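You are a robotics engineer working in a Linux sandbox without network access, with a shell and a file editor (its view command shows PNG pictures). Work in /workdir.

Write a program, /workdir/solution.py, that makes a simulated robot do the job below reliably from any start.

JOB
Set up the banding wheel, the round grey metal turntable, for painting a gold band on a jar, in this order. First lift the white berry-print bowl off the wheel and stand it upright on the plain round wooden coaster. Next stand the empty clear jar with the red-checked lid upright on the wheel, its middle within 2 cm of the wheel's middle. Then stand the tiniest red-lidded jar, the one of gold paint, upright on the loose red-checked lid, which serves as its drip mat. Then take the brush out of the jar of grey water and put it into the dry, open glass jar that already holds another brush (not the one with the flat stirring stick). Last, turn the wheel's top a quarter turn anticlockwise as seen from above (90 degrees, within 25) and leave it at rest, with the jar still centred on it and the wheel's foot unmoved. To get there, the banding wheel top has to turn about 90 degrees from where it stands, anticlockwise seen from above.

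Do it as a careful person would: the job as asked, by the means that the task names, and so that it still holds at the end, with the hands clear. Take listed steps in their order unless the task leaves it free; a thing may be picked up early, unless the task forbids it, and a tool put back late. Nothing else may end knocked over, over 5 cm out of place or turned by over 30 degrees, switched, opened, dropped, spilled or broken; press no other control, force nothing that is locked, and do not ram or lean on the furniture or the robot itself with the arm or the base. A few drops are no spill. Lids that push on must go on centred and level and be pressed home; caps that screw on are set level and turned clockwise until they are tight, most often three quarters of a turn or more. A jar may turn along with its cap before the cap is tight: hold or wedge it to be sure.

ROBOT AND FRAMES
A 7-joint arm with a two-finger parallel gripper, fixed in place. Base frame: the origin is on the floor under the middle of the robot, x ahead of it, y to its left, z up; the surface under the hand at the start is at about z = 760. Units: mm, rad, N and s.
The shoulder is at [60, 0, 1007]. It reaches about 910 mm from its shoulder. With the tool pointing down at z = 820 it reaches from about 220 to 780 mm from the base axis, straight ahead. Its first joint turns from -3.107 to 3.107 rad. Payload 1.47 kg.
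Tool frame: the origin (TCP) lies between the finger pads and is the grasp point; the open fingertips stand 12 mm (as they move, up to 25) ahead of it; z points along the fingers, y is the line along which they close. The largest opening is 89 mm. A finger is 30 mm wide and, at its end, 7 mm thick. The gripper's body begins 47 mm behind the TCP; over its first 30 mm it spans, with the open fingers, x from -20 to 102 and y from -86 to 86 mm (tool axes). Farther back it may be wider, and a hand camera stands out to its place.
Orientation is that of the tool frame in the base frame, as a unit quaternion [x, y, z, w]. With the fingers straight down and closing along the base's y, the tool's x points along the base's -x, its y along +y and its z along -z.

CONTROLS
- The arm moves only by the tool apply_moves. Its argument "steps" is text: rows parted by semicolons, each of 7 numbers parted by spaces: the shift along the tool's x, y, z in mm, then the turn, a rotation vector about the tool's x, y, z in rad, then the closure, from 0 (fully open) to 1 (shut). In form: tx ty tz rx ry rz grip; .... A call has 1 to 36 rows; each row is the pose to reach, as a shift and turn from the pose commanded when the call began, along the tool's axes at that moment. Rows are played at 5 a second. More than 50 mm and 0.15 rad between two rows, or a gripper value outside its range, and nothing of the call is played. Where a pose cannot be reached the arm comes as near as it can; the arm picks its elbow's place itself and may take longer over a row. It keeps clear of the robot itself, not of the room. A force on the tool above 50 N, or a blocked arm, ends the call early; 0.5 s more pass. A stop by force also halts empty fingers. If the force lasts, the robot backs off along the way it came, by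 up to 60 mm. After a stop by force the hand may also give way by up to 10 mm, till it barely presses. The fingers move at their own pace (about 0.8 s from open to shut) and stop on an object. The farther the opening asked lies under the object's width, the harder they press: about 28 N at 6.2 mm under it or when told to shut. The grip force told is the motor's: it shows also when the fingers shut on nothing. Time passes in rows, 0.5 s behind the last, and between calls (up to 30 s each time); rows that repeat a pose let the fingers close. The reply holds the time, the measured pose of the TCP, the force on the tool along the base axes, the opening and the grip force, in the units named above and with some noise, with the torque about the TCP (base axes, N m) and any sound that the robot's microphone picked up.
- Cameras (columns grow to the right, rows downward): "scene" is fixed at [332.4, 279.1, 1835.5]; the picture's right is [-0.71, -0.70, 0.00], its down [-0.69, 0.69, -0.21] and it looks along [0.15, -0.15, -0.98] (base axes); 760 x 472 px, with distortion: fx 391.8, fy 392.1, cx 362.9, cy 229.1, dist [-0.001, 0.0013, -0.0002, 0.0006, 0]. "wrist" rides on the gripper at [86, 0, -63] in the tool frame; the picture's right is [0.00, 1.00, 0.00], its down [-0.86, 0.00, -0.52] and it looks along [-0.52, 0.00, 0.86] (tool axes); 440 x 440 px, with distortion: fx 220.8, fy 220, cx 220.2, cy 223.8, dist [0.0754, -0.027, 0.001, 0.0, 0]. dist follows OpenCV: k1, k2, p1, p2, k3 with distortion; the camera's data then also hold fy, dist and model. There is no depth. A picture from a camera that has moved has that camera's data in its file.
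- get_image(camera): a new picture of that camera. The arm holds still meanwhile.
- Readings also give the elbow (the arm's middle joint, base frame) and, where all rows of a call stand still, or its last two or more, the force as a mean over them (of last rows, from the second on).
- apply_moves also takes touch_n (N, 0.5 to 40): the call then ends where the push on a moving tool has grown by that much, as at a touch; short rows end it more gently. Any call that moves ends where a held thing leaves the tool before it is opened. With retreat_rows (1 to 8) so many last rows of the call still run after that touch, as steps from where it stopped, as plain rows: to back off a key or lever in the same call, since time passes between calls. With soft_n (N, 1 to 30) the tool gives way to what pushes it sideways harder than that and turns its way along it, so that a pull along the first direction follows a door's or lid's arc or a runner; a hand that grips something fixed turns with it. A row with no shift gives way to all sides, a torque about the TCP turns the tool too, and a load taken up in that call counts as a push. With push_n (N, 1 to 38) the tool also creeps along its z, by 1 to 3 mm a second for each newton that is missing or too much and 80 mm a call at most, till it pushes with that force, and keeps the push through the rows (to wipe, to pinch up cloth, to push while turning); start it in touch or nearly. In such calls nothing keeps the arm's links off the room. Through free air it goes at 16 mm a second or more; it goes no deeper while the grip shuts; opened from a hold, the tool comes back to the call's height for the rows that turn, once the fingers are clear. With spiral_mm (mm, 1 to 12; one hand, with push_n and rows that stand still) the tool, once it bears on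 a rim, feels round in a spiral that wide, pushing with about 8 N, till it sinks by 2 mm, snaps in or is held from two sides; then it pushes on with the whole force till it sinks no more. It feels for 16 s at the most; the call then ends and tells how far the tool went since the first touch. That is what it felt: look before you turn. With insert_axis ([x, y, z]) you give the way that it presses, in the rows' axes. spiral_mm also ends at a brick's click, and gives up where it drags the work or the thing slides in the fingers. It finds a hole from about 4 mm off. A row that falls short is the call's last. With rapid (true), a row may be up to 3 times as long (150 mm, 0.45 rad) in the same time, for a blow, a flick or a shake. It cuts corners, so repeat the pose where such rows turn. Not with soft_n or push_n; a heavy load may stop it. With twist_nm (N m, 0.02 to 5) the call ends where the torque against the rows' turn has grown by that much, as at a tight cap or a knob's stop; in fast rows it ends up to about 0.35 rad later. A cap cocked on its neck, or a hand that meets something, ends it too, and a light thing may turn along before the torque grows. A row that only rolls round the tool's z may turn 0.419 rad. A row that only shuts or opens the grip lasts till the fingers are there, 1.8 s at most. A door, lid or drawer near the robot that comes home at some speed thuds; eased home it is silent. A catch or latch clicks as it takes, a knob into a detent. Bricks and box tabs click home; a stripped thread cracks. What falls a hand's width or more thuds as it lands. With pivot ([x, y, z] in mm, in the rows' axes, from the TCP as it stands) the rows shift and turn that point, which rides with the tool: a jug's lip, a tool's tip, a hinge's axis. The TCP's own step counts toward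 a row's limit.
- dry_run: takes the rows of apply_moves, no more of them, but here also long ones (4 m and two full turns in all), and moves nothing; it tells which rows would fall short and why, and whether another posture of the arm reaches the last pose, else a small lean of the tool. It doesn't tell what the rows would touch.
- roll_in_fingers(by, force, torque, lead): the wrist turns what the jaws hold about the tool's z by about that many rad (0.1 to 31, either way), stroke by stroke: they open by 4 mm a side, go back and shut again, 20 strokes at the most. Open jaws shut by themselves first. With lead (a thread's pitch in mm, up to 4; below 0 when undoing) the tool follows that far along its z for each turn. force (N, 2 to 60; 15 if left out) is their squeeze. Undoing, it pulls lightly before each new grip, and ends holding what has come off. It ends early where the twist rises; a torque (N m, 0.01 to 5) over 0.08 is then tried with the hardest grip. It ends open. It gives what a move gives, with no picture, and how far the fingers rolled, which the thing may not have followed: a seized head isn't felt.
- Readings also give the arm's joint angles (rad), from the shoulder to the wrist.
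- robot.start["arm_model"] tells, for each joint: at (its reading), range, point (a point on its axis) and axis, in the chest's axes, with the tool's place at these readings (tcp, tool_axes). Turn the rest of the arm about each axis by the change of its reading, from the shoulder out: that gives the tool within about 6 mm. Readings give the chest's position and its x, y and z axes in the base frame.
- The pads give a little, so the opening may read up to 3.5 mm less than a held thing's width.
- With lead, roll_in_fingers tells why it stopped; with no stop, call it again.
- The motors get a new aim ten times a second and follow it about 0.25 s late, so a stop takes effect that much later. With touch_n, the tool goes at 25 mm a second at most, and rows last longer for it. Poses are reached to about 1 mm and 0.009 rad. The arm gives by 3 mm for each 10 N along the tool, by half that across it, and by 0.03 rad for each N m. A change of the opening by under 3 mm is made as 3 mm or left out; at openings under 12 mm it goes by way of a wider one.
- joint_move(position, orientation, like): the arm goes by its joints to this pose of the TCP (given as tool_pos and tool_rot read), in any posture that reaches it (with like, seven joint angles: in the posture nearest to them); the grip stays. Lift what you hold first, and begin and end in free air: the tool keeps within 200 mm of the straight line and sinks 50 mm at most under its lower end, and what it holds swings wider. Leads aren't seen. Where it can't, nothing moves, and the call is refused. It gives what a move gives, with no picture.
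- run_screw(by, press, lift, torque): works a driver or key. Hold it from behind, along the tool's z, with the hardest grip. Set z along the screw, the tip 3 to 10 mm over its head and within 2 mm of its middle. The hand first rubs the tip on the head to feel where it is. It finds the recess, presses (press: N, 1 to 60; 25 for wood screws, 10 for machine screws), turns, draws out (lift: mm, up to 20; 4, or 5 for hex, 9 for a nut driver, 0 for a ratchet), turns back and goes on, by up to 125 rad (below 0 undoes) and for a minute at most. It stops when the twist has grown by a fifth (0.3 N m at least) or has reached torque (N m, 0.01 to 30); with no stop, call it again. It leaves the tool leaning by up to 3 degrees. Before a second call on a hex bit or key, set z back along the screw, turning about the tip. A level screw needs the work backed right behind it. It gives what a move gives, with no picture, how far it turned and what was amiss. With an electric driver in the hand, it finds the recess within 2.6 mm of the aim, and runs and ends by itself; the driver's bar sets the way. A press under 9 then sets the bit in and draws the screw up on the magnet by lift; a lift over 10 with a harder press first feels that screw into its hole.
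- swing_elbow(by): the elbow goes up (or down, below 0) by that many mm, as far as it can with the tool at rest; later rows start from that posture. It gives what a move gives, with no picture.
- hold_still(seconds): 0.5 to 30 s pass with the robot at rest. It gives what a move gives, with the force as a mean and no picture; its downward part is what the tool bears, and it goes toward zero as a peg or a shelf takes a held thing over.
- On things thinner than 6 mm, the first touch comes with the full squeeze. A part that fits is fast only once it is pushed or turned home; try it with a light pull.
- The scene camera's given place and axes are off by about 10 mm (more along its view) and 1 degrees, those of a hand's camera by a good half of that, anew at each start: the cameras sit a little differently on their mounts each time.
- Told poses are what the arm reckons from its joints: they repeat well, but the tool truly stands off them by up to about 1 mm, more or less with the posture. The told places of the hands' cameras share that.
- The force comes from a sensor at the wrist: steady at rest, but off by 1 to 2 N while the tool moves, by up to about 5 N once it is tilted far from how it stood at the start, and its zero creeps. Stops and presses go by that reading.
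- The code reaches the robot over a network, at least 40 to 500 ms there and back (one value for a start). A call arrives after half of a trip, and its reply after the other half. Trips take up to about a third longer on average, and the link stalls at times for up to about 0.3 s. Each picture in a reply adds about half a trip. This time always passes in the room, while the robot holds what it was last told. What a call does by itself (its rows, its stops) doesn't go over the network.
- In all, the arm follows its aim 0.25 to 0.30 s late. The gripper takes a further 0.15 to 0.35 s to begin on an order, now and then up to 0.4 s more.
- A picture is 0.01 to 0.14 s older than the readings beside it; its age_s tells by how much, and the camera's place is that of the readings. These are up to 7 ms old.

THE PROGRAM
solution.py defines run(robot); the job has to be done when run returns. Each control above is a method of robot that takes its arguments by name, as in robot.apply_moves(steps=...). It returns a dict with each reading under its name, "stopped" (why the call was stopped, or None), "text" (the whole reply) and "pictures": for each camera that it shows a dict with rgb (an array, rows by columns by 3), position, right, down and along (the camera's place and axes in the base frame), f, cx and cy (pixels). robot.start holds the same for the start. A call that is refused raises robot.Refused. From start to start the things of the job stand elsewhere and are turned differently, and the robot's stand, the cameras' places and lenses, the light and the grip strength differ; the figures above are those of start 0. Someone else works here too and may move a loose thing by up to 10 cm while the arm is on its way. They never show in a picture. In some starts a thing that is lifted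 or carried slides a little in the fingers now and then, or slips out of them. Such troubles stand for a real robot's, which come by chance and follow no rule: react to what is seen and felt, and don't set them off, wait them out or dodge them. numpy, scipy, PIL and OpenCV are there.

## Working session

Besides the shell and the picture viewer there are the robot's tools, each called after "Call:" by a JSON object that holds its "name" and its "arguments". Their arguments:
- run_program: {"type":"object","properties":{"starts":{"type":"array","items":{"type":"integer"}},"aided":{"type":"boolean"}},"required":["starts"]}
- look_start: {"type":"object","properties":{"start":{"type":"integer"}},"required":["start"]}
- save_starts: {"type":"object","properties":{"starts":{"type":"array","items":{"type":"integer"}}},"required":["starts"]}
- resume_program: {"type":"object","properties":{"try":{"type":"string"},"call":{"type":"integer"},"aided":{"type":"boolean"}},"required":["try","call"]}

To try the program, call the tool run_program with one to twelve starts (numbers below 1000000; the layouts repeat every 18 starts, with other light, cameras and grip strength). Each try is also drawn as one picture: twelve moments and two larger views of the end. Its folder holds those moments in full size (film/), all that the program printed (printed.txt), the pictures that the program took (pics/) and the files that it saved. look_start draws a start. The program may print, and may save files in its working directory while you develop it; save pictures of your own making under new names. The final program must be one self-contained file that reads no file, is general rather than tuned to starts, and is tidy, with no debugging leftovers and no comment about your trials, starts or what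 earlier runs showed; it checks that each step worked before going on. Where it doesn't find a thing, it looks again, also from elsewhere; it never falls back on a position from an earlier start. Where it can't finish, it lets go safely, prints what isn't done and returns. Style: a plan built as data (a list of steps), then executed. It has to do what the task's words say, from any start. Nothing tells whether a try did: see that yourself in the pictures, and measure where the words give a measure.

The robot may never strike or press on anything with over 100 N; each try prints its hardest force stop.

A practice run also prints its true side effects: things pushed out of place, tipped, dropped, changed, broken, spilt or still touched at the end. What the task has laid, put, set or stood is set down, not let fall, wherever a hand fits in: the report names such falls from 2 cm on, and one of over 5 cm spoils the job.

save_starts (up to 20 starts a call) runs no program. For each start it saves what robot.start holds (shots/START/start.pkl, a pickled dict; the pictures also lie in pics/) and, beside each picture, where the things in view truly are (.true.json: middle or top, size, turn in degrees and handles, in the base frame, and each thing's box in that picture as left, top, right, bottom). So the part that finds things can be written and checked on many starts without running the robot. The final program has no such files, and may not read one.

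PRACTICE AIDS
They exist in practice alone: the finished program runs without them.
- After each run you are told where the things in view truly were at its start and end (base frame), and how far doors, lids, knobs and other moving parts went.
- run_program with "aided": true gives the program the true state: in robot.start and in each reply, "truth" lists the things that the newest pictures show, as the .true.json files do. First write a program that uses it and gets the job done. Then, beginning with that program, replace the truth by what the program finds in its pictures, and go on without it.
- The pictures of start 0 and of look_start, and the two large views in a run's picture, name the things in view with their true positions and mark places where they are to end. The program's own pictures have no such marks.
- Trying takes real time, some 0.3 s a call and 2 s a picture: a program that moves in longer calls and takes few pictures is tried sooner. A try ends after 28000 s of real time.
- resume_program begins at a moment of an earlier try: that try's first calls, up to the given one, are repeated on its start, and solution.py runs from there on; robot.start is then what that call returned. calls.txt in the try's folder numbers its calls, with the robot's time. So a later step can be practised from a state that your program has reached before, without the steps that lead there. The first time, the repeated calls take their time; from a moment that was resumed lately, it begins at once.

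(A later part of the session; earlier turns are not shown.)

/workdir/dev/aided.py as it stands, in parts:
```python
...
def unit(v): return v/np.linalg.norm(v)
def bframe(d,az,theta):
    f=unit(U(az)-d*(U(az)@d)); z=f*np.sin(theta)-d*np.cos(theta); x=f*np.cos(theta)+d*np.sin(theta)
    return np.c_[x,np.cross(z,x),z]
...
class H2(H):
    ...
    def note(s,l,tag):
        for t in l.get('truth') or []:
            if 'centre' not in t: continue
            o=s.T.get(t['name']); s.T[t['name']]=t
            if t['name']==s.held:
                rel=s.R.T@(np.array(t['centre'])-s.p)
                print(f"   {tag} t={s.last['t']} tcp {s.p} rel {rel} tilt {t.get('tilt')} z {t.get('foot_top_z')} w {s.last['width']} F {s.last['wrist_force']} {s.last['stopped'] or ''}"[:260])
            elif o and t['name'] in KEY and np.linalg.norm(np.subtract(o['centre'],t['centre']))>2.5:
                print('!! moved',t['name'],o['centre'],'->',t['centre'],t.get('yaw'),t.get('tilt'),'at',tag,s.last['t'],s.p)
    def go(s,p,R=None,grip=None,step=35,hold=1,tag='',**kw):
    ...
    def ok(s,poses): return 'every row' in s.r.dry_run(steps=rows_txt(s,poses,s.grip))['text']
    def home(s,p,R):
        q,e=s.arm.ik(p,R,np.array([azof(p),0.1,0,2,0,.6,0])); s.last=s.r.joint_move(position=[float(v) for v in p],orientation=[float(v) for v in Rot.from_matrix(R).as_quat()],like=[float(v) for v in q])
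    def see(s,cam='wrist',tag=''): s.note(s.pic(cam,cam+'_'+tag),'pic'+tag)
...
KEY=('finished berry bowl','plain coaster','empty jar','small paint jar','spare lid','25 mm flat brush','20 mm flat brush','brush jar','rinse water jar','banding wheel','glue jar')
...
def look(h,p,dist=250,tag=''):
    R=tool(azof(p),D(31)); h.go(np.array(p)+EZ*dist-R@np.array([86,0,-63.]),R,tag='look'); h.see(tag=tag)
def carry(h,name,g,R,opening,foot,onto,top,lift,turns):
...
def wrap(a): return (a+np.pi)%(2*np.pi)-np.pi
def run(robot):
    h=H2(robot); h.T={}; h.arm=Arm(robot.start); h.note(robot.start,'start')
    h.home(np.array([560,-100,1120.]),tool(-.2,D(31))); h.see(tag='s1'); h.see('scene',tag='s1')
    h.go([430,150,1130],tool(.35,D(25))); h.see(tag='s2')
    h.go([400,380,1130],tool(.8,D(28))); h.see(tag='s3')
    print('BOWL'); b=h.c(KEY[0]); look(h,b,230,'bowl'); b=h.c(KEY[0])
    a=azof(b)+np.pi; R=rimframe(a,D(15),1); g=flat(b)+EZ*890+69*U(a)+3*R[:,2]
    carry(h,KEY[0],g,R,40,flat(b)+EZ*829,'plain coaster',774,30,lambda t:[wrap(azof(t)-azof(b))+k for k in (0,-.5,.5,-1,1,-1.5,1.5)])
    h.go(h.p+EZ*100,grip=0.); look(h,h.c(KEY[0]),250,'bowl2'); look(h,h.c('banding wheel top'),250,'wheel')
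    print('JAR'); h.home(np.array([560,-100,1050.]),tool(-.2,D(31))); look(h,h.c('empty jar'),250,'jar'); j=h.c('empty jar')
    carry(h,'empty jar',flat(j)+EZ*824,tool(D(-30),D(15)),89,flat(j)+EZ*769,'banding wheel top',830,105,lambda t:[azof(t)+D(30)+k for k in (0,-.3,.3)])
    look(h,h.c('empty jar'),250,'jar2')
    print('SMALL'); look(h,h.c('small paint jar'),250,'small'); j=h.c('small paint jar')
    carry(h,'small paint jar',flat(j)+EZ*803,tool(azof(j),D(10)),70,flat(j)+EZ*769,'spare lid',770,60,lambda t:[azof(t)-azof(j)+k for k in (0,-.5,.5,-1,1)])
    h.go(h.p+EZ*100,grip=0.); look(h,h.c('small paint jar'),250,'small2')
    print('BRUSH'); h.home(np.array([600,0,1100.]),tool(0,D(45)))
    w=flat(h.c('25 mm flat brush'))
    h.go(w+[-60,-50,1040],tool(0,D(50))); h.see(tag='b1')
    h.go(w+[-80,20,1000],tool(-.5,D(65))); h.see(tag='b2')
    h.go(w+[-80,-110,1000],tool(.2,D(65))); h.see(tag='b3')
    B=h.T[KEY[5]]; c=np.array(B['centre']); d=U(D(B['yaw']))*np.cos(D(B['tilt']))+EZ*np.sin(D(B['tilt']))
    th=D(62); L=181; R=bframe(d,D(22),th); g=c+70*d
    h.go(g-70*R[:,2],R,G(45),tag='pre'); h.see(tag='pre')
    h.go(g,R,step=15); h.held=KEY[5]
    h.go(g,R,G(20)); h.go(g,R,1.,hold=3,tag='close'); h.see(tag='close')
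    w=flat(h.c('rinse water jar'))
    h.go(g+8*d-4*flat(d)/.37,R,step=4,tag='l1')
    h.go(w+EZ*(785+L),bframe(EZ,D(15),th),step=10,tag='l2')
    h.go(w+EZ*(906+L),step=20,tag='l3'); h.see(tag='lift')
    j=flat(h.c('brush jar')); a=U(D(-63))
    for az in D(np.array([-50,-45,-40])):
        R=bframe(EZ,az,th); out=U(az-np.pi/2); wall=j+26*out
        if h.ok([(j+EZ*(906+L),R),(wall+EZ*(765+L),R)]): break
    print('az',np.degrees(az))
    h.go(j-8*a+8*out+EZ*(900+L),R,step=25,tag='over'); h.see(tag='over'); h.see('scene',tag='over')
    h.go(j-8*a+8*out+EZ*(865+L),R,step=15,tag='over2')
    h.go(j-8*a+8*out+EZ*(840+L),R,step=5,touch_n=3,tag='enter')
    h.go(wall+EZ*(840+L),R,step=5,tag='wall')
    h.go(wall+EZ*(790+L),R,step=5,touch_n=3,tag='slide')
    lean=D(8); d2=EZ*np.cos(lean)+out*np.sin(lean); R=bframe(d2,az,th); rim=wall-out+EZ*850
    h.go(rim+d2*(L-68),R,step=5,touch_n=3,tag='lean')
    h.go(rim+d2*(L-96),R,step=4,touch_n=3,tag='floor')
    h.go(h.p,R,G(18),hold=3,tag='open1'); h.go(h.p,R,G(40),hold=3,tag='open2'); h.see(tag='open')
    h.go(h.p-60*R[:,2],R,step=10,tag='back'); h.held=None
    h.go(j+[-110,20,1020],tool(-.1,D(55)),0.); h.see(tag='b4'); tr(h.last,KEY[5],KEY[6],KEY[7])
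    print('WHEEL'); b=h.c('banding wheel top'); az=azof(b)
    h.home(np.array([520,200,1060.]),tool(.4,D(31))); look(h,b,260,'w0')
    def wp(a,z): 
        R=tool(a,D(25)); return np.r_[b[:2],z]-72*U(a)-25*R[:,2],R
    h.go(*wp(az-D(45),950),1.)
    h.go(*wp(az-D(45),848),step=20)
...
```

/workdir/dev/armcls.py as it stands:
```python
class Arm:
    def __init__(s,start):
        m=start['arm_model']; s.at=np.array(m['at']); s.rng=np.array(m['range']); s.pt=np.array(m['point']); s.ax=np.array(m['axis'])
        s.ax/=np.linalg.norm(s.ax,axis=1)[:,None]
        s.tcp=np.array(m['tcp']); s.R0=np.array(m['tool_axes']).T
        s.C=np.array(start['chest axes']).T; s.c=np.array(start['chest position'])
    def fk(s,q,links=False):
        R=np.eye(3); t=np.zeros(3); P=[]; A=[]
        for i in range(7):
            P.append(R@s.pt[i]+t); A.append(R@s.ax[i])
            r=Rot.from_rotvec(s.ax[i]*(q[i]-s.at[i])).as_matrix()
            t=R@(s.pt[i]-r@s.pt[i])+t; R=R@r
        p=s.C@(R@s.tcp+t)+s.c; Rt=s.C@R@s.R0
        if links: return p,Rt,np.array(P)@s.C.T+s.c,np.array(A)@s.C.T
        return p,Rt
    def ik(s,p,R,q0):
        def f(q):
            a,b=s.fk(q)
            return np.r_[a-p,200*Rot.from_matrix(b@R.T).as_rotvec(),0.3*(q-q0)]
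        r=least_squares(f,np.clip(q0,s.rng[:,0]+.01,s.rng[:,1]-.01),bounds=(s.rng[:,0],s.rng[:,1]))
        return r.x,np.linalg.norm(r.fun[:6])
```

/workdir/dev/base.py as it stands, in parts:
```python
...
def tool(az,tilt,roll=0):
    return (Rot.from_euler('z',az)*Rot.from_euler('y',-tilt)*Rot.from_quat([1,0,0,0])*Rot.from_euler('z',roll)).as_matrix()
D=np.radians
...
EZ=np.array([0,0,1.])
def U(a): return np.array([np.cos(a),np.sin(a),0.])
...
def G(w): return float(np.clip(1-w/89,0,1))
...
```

Call:
{"name": "run_program", "arguments": {"starts": [0,4,9], "aided": true}}

```text
start 0: the program ran to its end; ended at 164 s after 127 calls; force stops 0; side effects: none; picture: runs/006_start0/film.png
truly, at the start (base frame, mm): finished berry bowl middle [580.0, 420.0, 860.0], turned -90.0 degrees; plain coaster middle [363.0, 404.0, 767.0], turned 34.0 degrees; empty jar middle [756.0, -149.0, 806.0], turned -90.0 degrees; banding wheel top [580.0, 420.0, 830.0], turned -90.0 degrees; small paint jar middle [666.0, -207.0, 791.0], turned -90.0 degrees; spare lid middle [296.0, 90.0, 765.0], turned -108.0 degrees; 25 mm flat brush middle [855.0, 29.0, 869.0], turned -53.0 degrees; brush jar middle [908.0, -105.0, 805.0], turned -73.0 degrees; banding wheel top middle [580.0, 420.0, 823.0], turned to 0.0 degrees (shut 0.0, open 360.0); banding wheel middle [580.0, 420.0, 785.0], turned -90.0 degrees; flat paper bag middle [715.0, 172.0, 766.0], turned -90.0 degrees; flat paper bag middle [718.0, 166.0, 762.0], turned -90.0 degrees
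truly, at the end (base frame, mm): finished berry bowl middle [363.0, 405.0, 804.0], turned -76.0 degrees; plain coaster middle [363.0, 404.0, 767.0], turned 34.0 degrees; 25 mm flat brush middle [889.0, -126.0, 874.0], turned -130.0 degrees; brush jar middle [908.0, -105.0, 805.0], turned -73.0 degrees; banding wheel top middle [580.0, 420.0, 823.0], turned to 88.4 degrees (shut 0.0, open 360.0); empty jar lid middle [580.0, 419.0, 900.0], turned 72.0 degrees; flat paper bag middle [715.0, 172.0, 766.0], turned -90.0 degrees; flat paper bag middle [718.0, 166.0, 762.0], turned -90.0 degrees
truly, parts that move: banding wheel top turns from 0 (shut) to 360 (open) degrees: 0 at the start, -0.8 to 91.2 on the way, 88.4 at the end
F [-0.3, -0.5, -0.6] 
   picover t=123.7 tcp [ 898.7 -103.5 1080.4] rel [-62.92  -0.36  31.62] tilt 90 z [899.0, 1122.0] w 10.8 F [-0.3, -0.5, -0.6] 
   picover t=123.7 tcp [ 898.7 -103.5 1080.4] rel [-62.92  -0.36  31.62] tilt 90 z [899.0, 1122.0] w 10.8 F [-0.3, -0.5, -0.6] 
   over2 t=125.4 tcp [ 899.1 -104.9 1046.4] rel [-62.43  -0.9   32.53] tilt 90 z [865.0, 1087.0] w 10.8 F [-0.1, -0.4, -0.5] 
   enter t=127.5 tcp [ 899.2 -103.2 1020.2] rel [-62.43  -0.98  32.11] tilt 90 z [839.0, 1061.0] w 10.8 F [-0.3, -0.6, -0.2] 
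   wall t=129.3 tcp [ 891.4 -125.4 1021.2] rel [-62.52  -0.5   31.96] tilt 90 z [840.0, 1062.0] w 10.8 F [0.0, -0.2, -0.3] 
   slide t=131.8 tcp [ 891.4 -124.5  987.9] rel [-62.25  -0.61  31.82] tilt 90 z [806.0, 1029.0] w 10.8 F [0.0, -0.3, 0.6] stopped in row 9: the force on the tool changed by as much as was asked; the commanded pose now lies on the row's line, as far along as t
   lean t=132.9 tcp [ 890.6 -125.6  987.9] rel [-62.32  -0.81  31.76] tilt 89 z [806.0, 1029.0] w 10.8 F [-0.7, -0.7, 1.2] stopped in row 3: the force on the tool changed by as much as was asked; the commanded pose now lies on the row's line, as far along as t
   floor t=136.3 tcp [ 886.  -131.   944.8] rel [-62.99  -0.86  31.94] tilt 82 z [764.0, 986.0] w 10.8 F [-0.4, -0.8, 1.0] stopped in row 14: the force on the tool changed by as much as was asked; the commanded pose now lies on the row's line, as far along as 
!! moved 20 mm flat brush [924.0, -132.0, 860.0] -> [929.0, -127.0, 861.0] -55.0 58 at floor 136.3 [ 886.  -131.   944.8]
   open1 t=137.7 tcp [ 886.4 -130.4  944.5] rel [-62.11   1.45  32.51] tilt 80 z [764.0, 986.0] w 17.6 F [-0.2, -0.3, -0.1] 
   open2 t=139.1 tcp [ 886.6 -130.3  944.6] rel [-62.77   4.7   32.35] tilt 78 z [764.0, 984.0] w 39.6 F [-0.3, -0.3, -0.1] 
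   picopen t=139.1 tcp [ 886.6 -130.3  944.6] rel [-62.77   4.7   32.35] tilt 78 z [764.0, 984.0] w 39.6 F [-0.3, -0.3, -0.1] 
   back t=141.5 tcp [843.4 -99.  972.1] rel [-62.28   4.77  92.36] tilt 78 z [764.0, 984.0] w 39.6 F [-0.4, -0.3, -0.1] 
   T 25 mm flat brush [889.0, -126.0, 874.0] -130.0 78 [764.0, 984.0] 
   T brush jar [908.0, -105.0, 805.0] -73.0 0 [760.0, 850.0] 
   T 20 mm flat brush [931.0, -126.0, 862.0] -52.0 59 [763.0, 960.0] 
WHEEL
835.2615137914045 [-0.8, -1.2, 4.3] [573.6 337.4 857.6] None
   T banding wheel top [580.0, 420.0, 823.0] None None None 91.2
!! short  [573.6 337.4 957.6] [572.3 338.4 955. ] [-0.323, 0.501, 0.948, 1.766, -0.063, 0.805, -0.918] None

start 4: the program ran to its end; ended at 150 s after 127 calls; force stops 0; side effects: none; picture: runs/006_start4/film.png
truly, at the start (base frame, mm): finished berry bowl middle [580.0, 370.0, 860.0], turned -90.0 degrees; plain coaster middle [361.0, 351.0, 767.0], turned 63.0 degrees; empty jar middle [756.0, -199.0, 806.0], turned -90.0 degrees; banding wheel top [580.0, 370.0, 830.0], turned -90.0 degrees; small paint jar middle [666.0, -257.0, 791.0], turned -90.0 degrees; spare lid middle [336.0, 54.0, 765.0], turned -19.0 degrees; 25 mm flat brush middle [855.0, -21.0, 869.0], turned -53.0 degrees; brush jar middle [908.0, -155.0, 805.0], turned -73.0 degrees; banding wheel top middle [580.0, 370.0, 823.0], turned to 0.0 degrees (shut 0.0, open 360.0); cotton wad middle [589.0, -126.0, 774.0]; cotton wad middle [606.0, -148.0, 786.0]; glue jar lid middle [702.0, -123.0, 851.0], turned -90.0 degrees; berry print dish middle [397.0, -251.0, 781.0], turned -90.0 degrees
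truly, at the end (base frame, mm): finished berry bowl middle [361.0, 352.0, 804.0], turned -75.0 degrees; plain coaster middle [361.0, 351.0, 767.0], turned 63.0 degrees; 25 mm flat brush middle [855.0, -21.0, 869.0], turned -53.0 degrees; brush jar middle [908.0, -155.0, 805.0], turned -73.0 degrees; banding wheel top middle [580.0, 370.0, 823.0], turned to 93.6 degrees (shut 0.0, open 360.0); empty jar lid middle [579.0, 370.0, 900.0], turned 68.0 degrees; flat paper bag middle [715.0, 122.0, 766.0], turned -90.0 degrees; flat paper bag middle [718.0, 116.0, 762.0], turned -90.0 degrees
truly, parts that move: banding wheel top turns from 0 (shut) to 360 (open) degrees: 0 at the start, 0 to 94.9 on the way, 93.6 at the end
856.7  -51.2 1037.9] [0.124, 1.133, -1.173, 0.572, -1.639, -0.747, 2.59] None
!! text wall ['out of reach, approached as far as the arm can: row 2 (row 2: the arm is stretched; short by 5.0 mm and 0.017 rad)']
   wall t=121.0 tcp [ 856.7  -51.2 1037.9] rel [-150.72  -29.18   76.64] tilt 68 z [764.0, 975.0] w 0.0 F [0.5, -0.3, 1.5] 
!! text slide ['out of reach, approached as far as the arm can: row 3 (row 3: the arm is stretched; short by 5.0 mm and 0.017 rad)']
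   slide t=122.1 tcp [ 858.1  -59.5 1032.1] rel [-147.02  -38.1    70.9 ] tilt 68 z [764.0, 975.0] w 0.0 F [0.5, -0.3, 1.1] 
!! text lean ['out of reach, approached as far as the arm can: row 5 (row 5: the arm is stretched; short by 4.0 mm and 0.017 rad)']
   lean t=123.7 tcp [ 860.7  -77.  1021.7] rel [-143.16  -50.8    58.39] tilt 68 z [764.0, 975.0] w 0.0 F [0.4, -0.2, 1.2] 
!! text floor ['out of reach, approached as far as the arm can: row 4 (row 4: the arm is stretched; short by 4.0 mm and 0.017 rad)']
   floor t=125.0 tcp [ 861.7  -87.  1012.8] rel [-138.59  -58.41   49.6 ] tilt 68 z [764.0, 975.0] w 0.0 F [0.6, -0.3, 1.4] 
!! text open1 ['out of reach, approached as far as the arm can: row 1 (row 1: the arm is stretched; short by 0.0 mm and 0.07 rad)']
   open1 t=126.3 tcp [ 861.7  -86.6 1012.3] rel [-139.34  -56.75   47.4 ] tilt 68 z [764.0, 975.0] w 17.9 F [0.5, -0.2, 1.5] 
!! text open2 ['out of reach, approached as far as the arm can: row 1 (row 1: joint 7 at its end (1 is at the shoulder); short by 2.0 mm and 0.052 rad)']
   open2 t=127.6 tcp [ 860.6  -87.1 1012.3] rel [-141.72  -53.67   44.38] tilt 68 z [764.0, 975.0] w 40.0 F [0.7, -0.1, 1.1] 
   picopen t=127.6 tcp [ 860.6  -87.1 1012.3] rel [-141.72  -53.67   44.38] tilt 68 z [764.0, 975.0] w 40.0 F [0.7, -0.1, 1.1] 
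!! short back [ 817.5   -56.05 1040.19] [ 850.6  -81.2 1016.4] [0.34, 1.257, -1.588, 0.768, -1.611, -0.71, 3.033] None
!! text back ['out of reach, approached as far as the arm can: row 2 (row 2: joint 7 at its end (1 is at the shoulder); short by 8.0 mm and 0.07 rad)']
   back t=128.7 tcp [ 850.6  -81.2 1016.4] rel [-142.8   -47.51   52.18] tilt 68 z [764.0, 975.0] w 40.0 F [0.8, 0.0, 1.1] 
   T 25 mm flat brush [855.0, -21.0, 869.0] -53.0 68 [764.0, 975.0] 
   T brush jar [908.0, -155.0, 805.0] -73.0 0 [760.0, 850.0] 
   T 20 mm flat brush [922.0, -183.0, 860.0] -63.0 57 [763.0, 956.0] 
WHEEL
835.8474495332104 [-0.4, -1.1, 3.7] [567.4 288.3 858.1] None
   T banding wheel top [580.0, 370.0, 823.0] None None None 94.9

start 9: the program ran to its end; ended at 191 s after 127 calls; force stops 0; side effects: none; picture: runs/006_start9/film.png
truly, at the start (base frame, mm): finished berry bowl middle [580.0, 470.0, 860.0], turned -90.0 degrees; plain coaster middle [299.0, 245.0, 767.0], turned 83.0 degrees; empty jar middle [756.0, -99.0, 806.0], turned -90.0 degrees; banding wheel top [580.0, 470.0, 830.0], turned -90.0 degrees; small paint jar middle [666.0, -157.0, 791.0], turned -90.0 degrees; spare lid middle [466.0, 209.0, 765.0], turned -134.0 degrees; 25 mm flat brush middle [855.0, 79.0, 869.0], turned -53.0 degrees; brush jar middle [908.0, -55.0, 805.0], turned -73.0 degrees; banding wheel top middle [580.0, 470.0, 823.0], turned to 0.0 degrees (shut 0.0, open 360.0); crumpled plastic film middle [548.0, -123.0, 777.0], its own corners [[492.0, -8.0, 768.0], [514.0, -229.0, 770.0], [611.0, -242.0, 770.0], [564.0, -52.0, 768.0]], 97% lying open; berry print dish middle [397.0, -151.0, 781.0], turned -90.0 degrees; twist of napkin middle [516.0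, -151.0, 770.0], turned -90.0 degrees; woven mat middle [420.0, -161.0, 764.0], turned -94.0 degrees; small paint jar lid middle [666.0, -157.0, 811.0], turned -90.0 degrees; cotton wad middle [606.0, -48.0, 786.0]; glue jar lid middle [702.0, -23.0, 851.0], turned -90.0 degrees
truly, at the end (base frame, mm): finished berry bowl middle [299.0, 246.0, 804.0], turned -85.0 degrees; small paint jar middle [466.0, 209.0, 793.0], turned -48.0 degrees; spare lid middle [466.0, 209.0, 765.0], turned -134.0 degrees; 25 mm flat brush middle [890.0, -76.0, 875.0], turned -130.0 degrees; brush jar middle [908.0, -55.0, 805.0], turned -73.0 degrees; banding wheel top middle [580.0, 470.0, 823.0], turned to 89.7 degrees (shut 0.0, open 360.0); empty jar lid middle [580.0, 469.0, 900.0], turned 71.0 degrees; small paint jar lid middle [466.0, 209.0, 812.0], turned -48.0 degrees; flat paper bag middle [715.0, 222.0, 766.0], turned -90.0 degrees; flat paper bag middle [718.0, 216.0, 762.0], turned -90.0 degrees
truly, parts that move: banding wheel top turns from 0 (shut) to 360 (open) degrees: 0 at the start, 0 to 92.1 on the way, 89.7 at the end
.0, 1129.0] w 10.8 F [0.7, 0.0, -0.4] 
az -40.0
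   over t=146.3 tcp [ 899.9  -54.2 1081. ] rel [-61.38  -0.95  31.53] tilt 90 z [901.0, 1124.0] w 10.8 F [0.8, 0.5, -0.4] 
   picover t=146.3 tcp [ 899.9  -54.2 1081. ] rel [-61.38  -0.95  31.53] tilt 90 z [901.0, 1124.0] w 10.8 F [0.8, 0.5, -0.4] 
   picover t=146.3 tcp [ 899.9  -54.2 1081. ] rel [-61.38  -0.95  31.53] tilt 90 z [901.0, 1124.0] w 10.8 F [0.8, 0.5, -0.4] 
   over2 t=148.7 tcp [ 899.   -54.7 1046.2] rel [-61.46  -1.41  31.81] tilt 90 z [866.0, 1089.0] w 10.8 F [0.5, 0.3, 0.1] 
   enter t=150.9 tcp [ 899.   -54.1 1020.7] rel [-61.13  -0.92  31.35] tilt 90 z [840.0, 1063.0] w 10.8 F [0.7, 0.4, 0.2] 
   wall t=152.9 tcp [ 891.5  -74.  1020.8] rel [-60.87  -1.11  32.07] tilt 90 z [841.0, 1063.0] w 10.8 F [0.9, 0.6, 0.2] 
   slide t=155.5 tcp [891.4 -75.1 986.8] rel [-60.83  -1.12  32.15] tilt 90 z [806.0, 1029.0] w 10.8 F [0.8, 0.4, 1.2] stopped in row 9: the force on the tool changed by as much as was asked; the commanded pose now lies on the row's line, as far along as the t
   lean t=156.8 tcp [890.4 -75.7 985.9] rel [-61.    -1.02  32.16] tilt 88 z [806.0, 1029.0] w 10.8 F [0.5, 0.1, -0.3] stopped in row 3: the force on the tool changed by as much as was asked; the commanded pose now lies on the row's line, as far along as the t
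   floor t=160.2 tcp [885.6 -80.9 943.5] rel [-61.64  -1.47  31.78] tilt 82 z [764.0, 986.0] w 10.8 F [0.8, 0.5, 0.6] stopped in row 14: the force on the tool changed by as much as was asked; the commanded pose now lies on the row's line, as far along as the t
!! moved 20 mm flat brush [924.0, -82.0, 860.0] -> [928.0, -78.0, 861.0] -56.0 58 at floor 160.2 [885.6 -80.9 943.5]
   open1 t=161.9 tcp [885.6 -81.  943.5] rel [-61.14   1.32  32.1 ] tilt 81 z [764.0, 986.0] w 17.6 F [0.7, 0.3, 0.3] 
   open2 t=163.5 tcp [885.6 -80.9 943.5] rel [-60.58   3.54  32.46] tilt 79 z [764.0, 985.0] w 39.6 F [0.6, 0.4, 0.2] 
   picopen t=163.5 tcp [885.6 -80.9 943.5] rel [-60.58   3.54  32.46] tilt 79 z [764.0, 985.0] w 39.6 F [0.6, 0.4, 0.2] 
   back t=166.2 tcp [842.7 -50.  971.3] rel [-60.42   3.28  92.33] tilt 79 z [764.0, 985.0] w 39.6 F [0.6, 0.2, 0.2] 
   T 25 mm flat brush [890.0, -76.0, 875.0] -130.0 79 [764.0, 985.0] 
   T brush jar [908.0, -55.0, 805.0] -73.0 0 [760.0, 850.0] 
   T 20 mm flat brush [929.0, -78.0, 861.0] -55.0 58 [763.0, 959.0] 
WHEEL
834.8230557639409 [-0.2, -0.9, 4.3] [576.9 387.6 857.1] None
   T banding wheel top [580.0, 470.0, 823.0] None None None 92.1
```

```bash
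cd /workdir; ls runs; cat runs/*6_start0/printed.txt | cut -c1-170
```

```text
002_start0
003_start0
004_start0
005_start0
006_start0
006_start4
006_start9
BOWL
   close t=18.6 tcp [527.6 377.2 887. ] rel [ -0.54 -58.39  43.55] tilt 0 z [829.0, 890.0] w 6.4 F [0.0, -0.5, 0.0] 
   picclose t=18.6 tcp [527.6 377.2 887. ] rel [ -0.54 -58.39  43.55] tilt 0 z [829.0, 890.0] w 6.4 F [0.0, -0.5, 0.0] 
   lift15 t=20.0 tcp [527.2 376.9 902.5] rel [ -0.47 -58.95  43.89] tilt 0 z [843.0, 906.0] w 6.4 F [-0.1, -0.2, -1.9] 
   lift t=21.0 tcp [525.9 377.3 916.3] rel [ -1.26 -58.47  44.14] tilt 0 z [858.0, 920.0] w 6.4 F [0.0, -0.1, -2.0] 
   piclift t=21.0 tcp [525.9 377.3 916.3] rel [ -1.26 -58.47  44.14] tilt 0 z [859.0, 920.0] w 6.4 F [0.0, -0.1, -2.0] 
   half t=22.9 tcp [424.  363.3 917. ] rel [ -0.76 -58.42  46.53] tilt 1 z [856.0, 919.0] w 6.4 F [0.2, -0.4, -1.9] 
   over t=24.5 tcp [321.9 349.  916.1] rel [ -0.18 -58.78  45.89] tilt 1 z [856.0, 918.0] w 6.4 F [0.2, -0.3, -2.0] 
   picover t=24.5 tcp [321.9 349.  916.1] rel [ -0.18 -58.78  45.89] tilt 1 z [855.0, 918.0] w 6.4 F [0.2, -0.3, -2.0] 
   picover t=24.5 tcp [321.9 349.  916.1] rel [ -0.18 -58.78  45.89] tilt 1 z [856.0, 918.0] w 6.4 F [0.2, -0.3, -2.0] 
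   low t=26.6 tcp [322.2 350.  851.6] rel [ -0.38 -58.49  46.32] tilt 1 z [791.0, 853.0] w 6.4 F [0.0, -0.2, -2.1] 
   touch t=28.6 tcp [322.3 349.4 833.5] rel [ -0.91 -58.79  46.49] tilt 0 z [774.0, 835.0] w 6.4 F [-0.1, -0.6, -1.1] stopped in row 7: the force on the tool changed by a
   open t=30.9 tcp [322.4 349.4 833.5] rel [ -0.99 -58.73  46.47] tilt 0 z [774.0, 835.0] w 40.0 F [0.1, -0.3, -0.2] 
JAR
   close t=50.7 tcp [ 756.1 -149.9  824.3] rel [-5.34 -0.81 17.51] tilt 0 z [769.0, 843.0] w 65.7 F [0.0, -0.5, 0.0] 
   picclose t=50.7 tcp [ 756.1 -149.9  824.3] rel [-5.34 -0.81 17.51] tilt 0 z [769.0, 843.0] w 65.7 F [0.0, -0.5, 0.0] 
   lift15 t=52.1 tcp [ 756.7 -149.1  838.5] rel [-5.87 -0.45 17.59] tilt 1 z [783.0, 857.0] w 65.7 F [-0.2, -0.4, -1.6] 
   lift t=53.9 tcp [ 755.5 -148.6  929.2] rel [-5.42 -0.27 17.39] tilt 0 z [874.0, 948.0] w 65.7 F [0.0, -0.3, -1.7] 
   piclift t=53.9 tcp [ 755.5 -148.6  929.2] rel [-5.42 -0.27 17.39] tilt 0 z [874.0, 948.0] w 65.7 F [0.0, -0.3, -1.7] 
   half t=57.0 tcp [666.5 135.3 928.1] rel [-5.31 -0.82 18.35] tilt 1 z [872.0, 947.0] w 65.3 F [0.1, -0.3, -1.5] 
   over t=59.8 tcp [579.5 420.  929.6] rel [-5.31 -0.31 17.83] tilt 0 z [874.0, 948.0] w 65.3 F [0.1, -0.4, -1.5] 
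   picover t=59.8 tcp [579.5 420.  929.6] rel [-6.05 -0.94 17.63] tilt 0 z [874.0, 948.0] w 65.3 F [0.1, -0.4, -1.5] 
   picover t=59.8 tcp [579.5 420.  929.6] rel [-6.05 -0.94 17.63] tilt 0 z [874.0, 948.0] w 65.3 F [0.1, -0.4, -1.5] 
   low t=61.3 tcp [580.1 419.3 905. ] rel [-5.88 -0.47 18.1 ] tilt 0 z [849.0, 923.0] w 65.3 F [0.0, -0.5, -1.7] 
   touch t=63.4 tcp [580.  419.9 885.4] rel [-5.67 -0.69 18.57] tilt 0 z [829.0, 904.0] w 65.3 F [-0.1, -0.6, -0.1] stopped in row 7: the force on the tool changed by as 
   open t=65.2 tcp [580.  419.9 885.4] rel [-5.67 -0.69 18.57] tilt 0 z [829.0, 903.0] w 88.8 F [-0.1, -0.5, -0.1] 
SMALL
   close t=79.1 tcp [ 666.  -206.7  803. ] rel [-2.22 -0.7  11.79] tilt 0 z [769.0, 814.0] w 42.8 F [-0.4, -0.6, 0.3] 
   picclose t=79.1 tcp [ 666.  -206.7  803. ] rel [-2.22 -0.7  11.79] tilt 0 z [769.0, 814.0] w 42.8 F [-0.4, -0.6, 0.3] 
   lift15 t=80.4 tcp [ 665.6 -208.1  818.2] rel [-0.71 -0.53 11.25] tilt 1 z [784.0, 829.0] w 42.8 F [-0.2, -0.5, -1.2] 
   lift t=81.8 tcp [ 665.8 -206.6  863.2] rel [-1.93 -0.58 11.04] tilt 0 z [829.0, 874.0] w 42.8 F [-0.1, -0.4, -1.0] 
   piclift t=81.8 tcp [ 665.8 -206.6  863.2] rel [-1.   -0.91 11.2 ] tilt 0 z [829.0, 874.0] w 42.8 F [-0.1, -0.4, -1.0] 
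   half t=84.5 tcp [480.6 -58.5 862. ] rel [-1.68 -0.46 11.89] tilt 0 z [828.0, 873.0] w 42.8 F [-0.2, -0.5, -0.8] 
   over t=87.0 tcp [295.5  88.7 861.7] rel [-1.49 -0.15 11.62] tilt 0 z [827.0, 873.0] w 42.8 F [-0.2, -0.4, -0.4] 
   picover t=87.0 tcp [295.5  88.7 861.7] rel [-1.49 -0.15 11.62] tilt 0 z [827.0, 873.0] w 42.8 F [-0.2, -0.4, -0.4] 
   picover t=87.0 tcp [295.5  88.7 861.7] rel [-1.49 -0.15 11.62] tilt 1 z [827.0, 873.0] w 42.8 F [-0.2, -0.4, -0.4] 
   low t=88.7 tcp [295.3  90.6 823.9] rel [-1.3  -0.2  11.85] tilt 1 z [790.0, 835.0] w 42.8 F [-0.1, -0.3, -1.0] 
   touch t=90.8 tcp [297.3  90.1 804.5] rel [-1.92 -0.91 11.34] tilt 0 z [770.0, 816.0] w 42.8 F [-0.4, -0.6, -0.4] stopped in row 7: the force on the tool changed by as 
   open t=92.6 tcp [297.3  90.1 804.4] rel [-1.01 -0.56 11.4 ] tilt 0 z [770.0, 815.0] w 69.5 F [-0.3, -0.5, 0.0] 
BRUSH
    t=113.4 tcp [870.4   8.  933.8] rel [-61.59   0.3   32.93] tilt 68 z [764.0, 975.0] w 19.6 F [-0.3, -0.6, 0.0] 
   close t=114.8 tcp [870.7   8.4 934.6] rel [-62.4   -1.    31.99] tilt 68 z [764.0, 976.0] w 10.8 F [-1.5, 0.8, 0.6] 
   picclose t=114.8 tcp [870.7   8.4 934.6] rel [-62.4   -1.    31.99] tilt 68 z [764.0, 976.0] w 10.8 F [-1.5, 0.8, 0.6] 
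   l1 t=116.2 tcp [870.9   8.5 940.6] rel [-62.29  -1.1   32.25] tilt 69 z [770.0, 983.0] w 10.8 F [-0.4, -0.2, -0.1] 
   l2 t=118.4 tcp [844.7  42.  965.3] rel [-62.48  -1.69  32.24] tilt 90 z [784.0, 1007.0] w 10.8 F [-0.2, -0.7, -0.6] 
   l3 t=120.6 tcp [ 845.    43.7 1087.7] rel [-61.8   -0.93  32.23] tilt 90 z [907.0, 1129.0] w 10.8 F [-0.3, -0.4, -0.4] 
   piclift t=120.6 tcp [ 845.    43.7 1087.7] rel [-61.8   -0.93  32.23] tilt 90 z [907.0, 1129.0] w 10.8 F [-0.3, -0.4, -0.4] 
az -40.0
   over t=123.7 tcp [ 898.7 -103.5 1080.4] rel [-62.92  -0.36  31.62] tilt 90 z [899.0, 1122.0] w 10.8 F [-0.3, -0.5, -0.6] 
   picover t=123.7 tcp [ 898.7 -103.5 1080.4] rel [-62.92  -0.36  31.62] tilt 90 z [899.0, 1122.0] w 10.8 F [-0.3, -0.5, -0.6] 
   picover t=123.7 tcp [ 898.7 -103.5 1080.4] rel [-62.92  -0.36  31.62] tilt 90 z [899.0, 1122.0] w 10.8 F [-0.3, -0.5, -0.6] 
   over2 t=125.4 tcp [ 899.1 -104.9 1046.4] rel [-62.43  -0.9   32.53] tilt 90 z [865.0, 1087.0] w 10.8 F [-0.1, -0.4, -0.5] 
   enter t=127.5 tcp [ 899.2 -103.2 1020.2] rel [-62.43  -0.98  32.11] tilt 90 z [839.0, 1061.0] w 10.8 F [-0.3, -0.6, -0.2] 
   wall t=129.3 tcp [ 891.4 -125.4 1021.2] rel [-62.52  -0.5   31.96] tilt 90 z [840.0, 1062.0] w 10.8 F [0.0, -0.2, -0.3] 
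   slide t=131.8 tcp [ 891.4 -124.5  987.9] rel [-62.25  -0.61  31.82] tilt 90 z [806.0, 1029.0] w 10.8 F [0.0, -0.3, 0.6] stopped in row 9: the force on the tool changed
   lean t=132.9 tcp [ 890.6 -125.6  987.9] rel [-62.32  -0.81  31.76] tilt 89 z [806.0, 1029.0] w 10.8 F [-0.7, -0.7, 1.2] stopped in row 3: the force on the tool changed
   floor t=136.3 tcp [ 886.  -131.   944.8] rel [-62.99  -0.86  31.94] tilt 82 z [764.0, 986.0] w 10.8 F [-0.4, -0.8, 1.0] stopped in row 14: the force on the tool change
!! moved 20 mm flat brush [924.0, -132.0, 860.0] -> [929.0, -127.0, 861.0] -55.0 58 at floor 136.3 [ 886.  -131.   944.8]
   open1 t=137.7 tcp [ 886.4 -130.4  944.5] rel [-62.11   1.45  32.51] tilt 80 z [764.0, 986.0] w 17.6 F [-0.2, -0.3, -0.1] 
   open2 t=139.1 tcp [ 886.6 -130.3  944.6] rel [-62.77   4.7   32.35] tilt 78 z [764.0, 984.0] w 39.6 F [-0.3, -0.3, -0.1] 
   picopen t=139.1 tcp [ 886.6 -130.3  944.6] rel [-62.77   4.7   32.35] tilt 78 z [764.0, 984.0] w 39.6 F [-0.3, -0.3, -0.1] 
   back t=141.5 tcp [843.4 -99.  972.1] rel [-62.28   4.77  92.36] tilt 78 z [764.0, 984.0] w 39.6 F [-0.4, -0.3, -0.1] 
   T 25 mm flat brush [889.0, -126.0, 874.0] -130.0 78 [764.0, 984.0] 
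   T brush jar [908.0, -105.0, 805.0] -73.0 0 [760.0, 850.0] 
   T 20 mm flat brush [931.0, -126.0, 862.0] -52.0 59 [763.0, 960.0] 
WHEEL
835.2615137914045 [-0.8, -1.2, 4.3] [573.6 337.4 857.6] None
   T banding wheel top [580.0, 420.0, 823.0] None None None 91.2
!! short  [573.6 337.4 957.6] [572.3 338.4 955. ] [-0.323, 0.501, 0.948, 1.766, -0.063, 0.805, -0.918] None
```

```bash
cd /workdir; sed -n '/BRUSH/,/enter/p' runs/006_start4/printed.txt | cut -c1-230 | grep -v '   pic'; grep -h '!!' runs/006_start9/printed.txt | cut -c1-200; sed -n '1,/BRUSH/p' runs/006_start4/printed.txt | grep '!!'
```

```text
BRUSH
!! short pre [821.97 -76.84 969.96] [ 800.6 -100.1  983.8] [-0.363, 1.161, -0.171, 0.494, -2.009, -0.932, 2.129] None
!! text pre ['out of reach, approached as far as the arm can: row 3 (row 3: the arm is stretched; short by 15.0 mm and 0.087 rad)']
!! short  [870.78 -41.94 933.9 ] [801.1 -98.5 982.1] [-0.325, 1.168, -0.333, 0.508, -1.845, -0.969, 2.094] None
!! text  ['out of reach, approached as far as the arm can: row 1 (row 1: the arm is stretched; short by 13.0 mm and 0.017 rad)']
!! short  [870.78 -41.94 933.9 ] [802.1 -96.2 980.4] [-0.271, 1.173, -0.534, 0.555, -1.632, -1.014, 2.049] None
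!! text  ['out of reach, approached as far as the arm can: row 1 (row 1: the arm is stretched; short by 32.0 mm and 0.07 rad)']
    t=109.8 tcp [802.1 -96.2 980.4] rel [-67.65 -29.99 124.05] tilt 68 z [764.0, 975.0] w 19.5 F [0.2, -0.3, 1.4] 
!! short close [870.78 -41.94 933.9 ] [802.9 -95.5 979.6] [-0.286, 1.215, -0.553, 0.464, -1.635, -1.025, 2.107] None
!! text close ['out of reach, approached as far as the arm can: row 1 (row 1: the arm is stretched; short by 32.0 mm and 0.052 rad)']
   close t=111.1 tcp [802.9 -95.5 979.6] rel [-67.07 -29.75 122.94] tilt 68 z [764.0, 975.0] w 0.0 F [0.5, -0.5, 1.2] 
!! short l1 [870.15 -41.1  941.32] [802.5 -95.1 979.1] [-0.302, 1.244, -0.562, 0.396, -1.644, -1.028, 2.149] None
!! text l1 ['out of reach, approached as far as the arm can: row 1 (row 1: the arm is stretched; short by 3.0 mm and 0.0 rad)']
   l1 t=112.2 tcp [802.5 -95.1 979.1] rel [-66.28 -29.63 122.87] tilt 68 z [764.0, 975.0] w 0.0 F [0.6, -0.9, 1.6] 
   l2 t=114.9 tcp [844.4  -6.3 966.3] rel [-82.82  17.08  51.42] tilt 68 z [764.0, 975.0] w 0.0 F [0.7, -0.9, 1.3] 
!! short l3 [ 845.   -7. 1087.] [ 843.7   -6.6 1033.9] [0.014, 1.1, -0.834, 0.565, -1.611, -0.84, 2.183] None
!! text l3 ['out of reach, approached as far as the arm can: row 5 (row 5: the arm is stretched; short by 18.0 mm and 0.0 rad)']
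   l3 t=116.5 tcp [ 843.7   -6.6 1033.9] rel [-142.12   17.07   83.89] tilt 68 z [764.0, 975.0] w 0.0 F [0.7, -0.6, 1.3] 
az -40.0
!! short over [ 899.23 -154.   1081.  ] [ 854.3  -39.  1043.6] [0.04, 1.136, -1.049, 0.452, -1.691, -0.773, 2.555] None
!! text over ['out of reach, approached as far as the arm can: row 3 (row 3: the arm is stretched; short by 20.0 mm and 0.105 rad)']
   over t=117.9 tcp [ 854.3  -39.  1043.6] rel [-153.72  -17.36   82.94] tilt 68 z [764.0, 975.0] w 0.0 F [0.7, 0.2, 1.9] 
!! short over2 [ 899.23 -154.   1046.  ] [ 855.5  -42.1 1042.8] [0.052, 1.134, -1.065, 0.463, -1.709, -0.761, 2.588] None
!! text over2 ['out of reach, approached as far as the arm can: row 1 (row 1: the arm is stretched; short by 10.0 mm and 0.052 rad)']
   over2 t=118.8 tcp [ 855.5  -42.1 1042.8] rel [-153.75  -20.64   81.16] tilt 68 z [764.0, 975.0] w 0.0 F [0.4, -0.4, 1.4] 
!! text enter ['out of reach, approached as far as the arm can: row 2 (row 2: the arm is stretched; short by 5.0 mm and 0.035 rad)']
!! moved 20 mm flat brush [924.0, -82.0, 860.0] -> [928.0, -78.0, 861.0] -56.0 58 at floor 160.2 [885.6 -80.9 943.5]
```

```bash
cd /workdir && python3 - <<'E'
s=open('dev/aided.py').read()
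a=s.index("    h.home(np.array([560,-100,1120.])"); b=s.index("    print('BOWL')")
s=s[:a]+'''    CAM=np.array([86,0,-63.])
    for k,(az,r,z,tl,yaw) in enumerate([(-.35,560,1180,42,.5),(-.1,420,1150,18,-.5),(.2,560,1180,45,-.45),(.55,420,1150,18,.45),(.85,520,1180,38,-.4)]):
        R=tool(az+yaw,D(tl)); p=np.array([60,0,z])+r*U(az)-R@CAM
        if k==0: h.home(p,R)
        else: h.go(p,R,tag='survey',hold=2)
        h.see(tag=f's{k}')
    h.see('scene',tag='s')
'''+s[b:]
a=s.index("    h.go(w+[-60,-50,1040]"); b=s.index("    B=h.T[KEY[5]]")
s=s[:a]+'''    h.go(w+[-130,-60,1070],tool(0,D(50)),hold=2); h.see(tag='b0')
    h.go(w+[-70,30,1030],tool(-.55,D(50)),hold=2); h.see(tag='b1')
    h.go(w+[-30,-100,1020],tool(-.15,D(45)),hold=2); h.see(tag='b2')
    h.go(w+[-80,-150,1000],tool(.3,D(52)),hold=2); h.see(tag='b3')
'''+s[b:]
s=s.replace("h.go(g-70*R[:,2],R,G(45),tag='pre'); h.see(tag='pre')","h.go(g-70*R[:,2],R,G(45),tag='pre'); h.see(tag='pre'); print(h.last['joint angles'])")
s=s.replace("th=D(62); L=181; R=bframe(d,D(22),th)","th=D(56); L=181; R=bframe(d,D(22),th)")
a=s.index("    for az in D(np.array([-50"); b=s.index("    h.go(h.p,R,G(18)")
s=s[:a]+'''    for az in D(np.array([-50,-45,-40,-35,-30])):
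        R=bframe(EZ,az,th); out=U(az-np.pi/2); wall=j+27*out
        d0=unit(EZ-.2*U(az)); R0=bframe(d0,az+.1,th); ent=j-5*a+8*out
        mid=(w+j)/2+EZ*(906+L)-30*U(0); Rm=bframe(unit(EZ+.1*U(0)),D(-15),th)
        if h.ok([(mid,Rm),(ent+EZ*880+d0*L,R0),(ent+EZ*(840+L),R),(wall+EZ*(840+L),R),(wall+EZ*(765+L),R)]): break
    print('az',np.degrees(az))
    h.go(mid,Rm,step=25,tag='mid'); h.see(tag='mid')
    h.go(ent+EZ*880+d0*L,R0,step=25,tag='over'); h.see(tag='over')
    h.go(ent+EZ*(840+L),R,step=5,touch_n=3,tag='enter'); print(h.last['joint angles'])
    h.go(wall+EZ*(840+L),R,step=5,tag='wall')
    h.go(wall+EZ*(816+L),R,step=5,touch_n=3,tag='slide')
    h.go(j+19.5*out+EZ*(816+L),R,step=4,tag='nudge')
    h.go(j+22*out+EZ*(816+L),R,step=4,tag='back')
    h.go(j+22*out+EZ*(782+L),R,step=4,touch_n=3,tag='slide2')
    lean=D(5); d2=EZ*np.cos(lean)+out*np.sin(lean); R=bframe(d2,az,th); rim=j+24*out+EZ*850
    h.go(rim+d2*(L-74),R,step=5,touch_n=3,tag='lean')
    h.go(rim+d2*(L-96),R,step=4,touch_n=3,tag='floor')
'''+s[b:]
s=s.replace("if t['name']==s.held:","if t['name']==s.held and not tag.startswith('pic'):").replace("elif o and t['name'] in KEY","elif o and t['name']!=s.held and t['name'] in KEY")
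s=s.replace("h.go(np.array(p)+EZ*dist-R@np.array([86,0,-63.]),R,tag='look')","h.go(np.array(p)+EZ*dist-R@np.array([86,0,-63.]),R,tag='look',hold=2)")
s=s.replace("def run(robot):","def run(robot):\n    import sys\n    out=sys.stdout; sys.stdout=open('log.txt','w')\n    try: run2(robot)\n    finally: sys.stdout.close(); sys.stdout=out\ndef run2(robot):")
open('dev/aided.py','w').write(s)
E
cat dev/base.py dev/armcls.py dev/aided.py > solution.py
```

```text
(no output)
```

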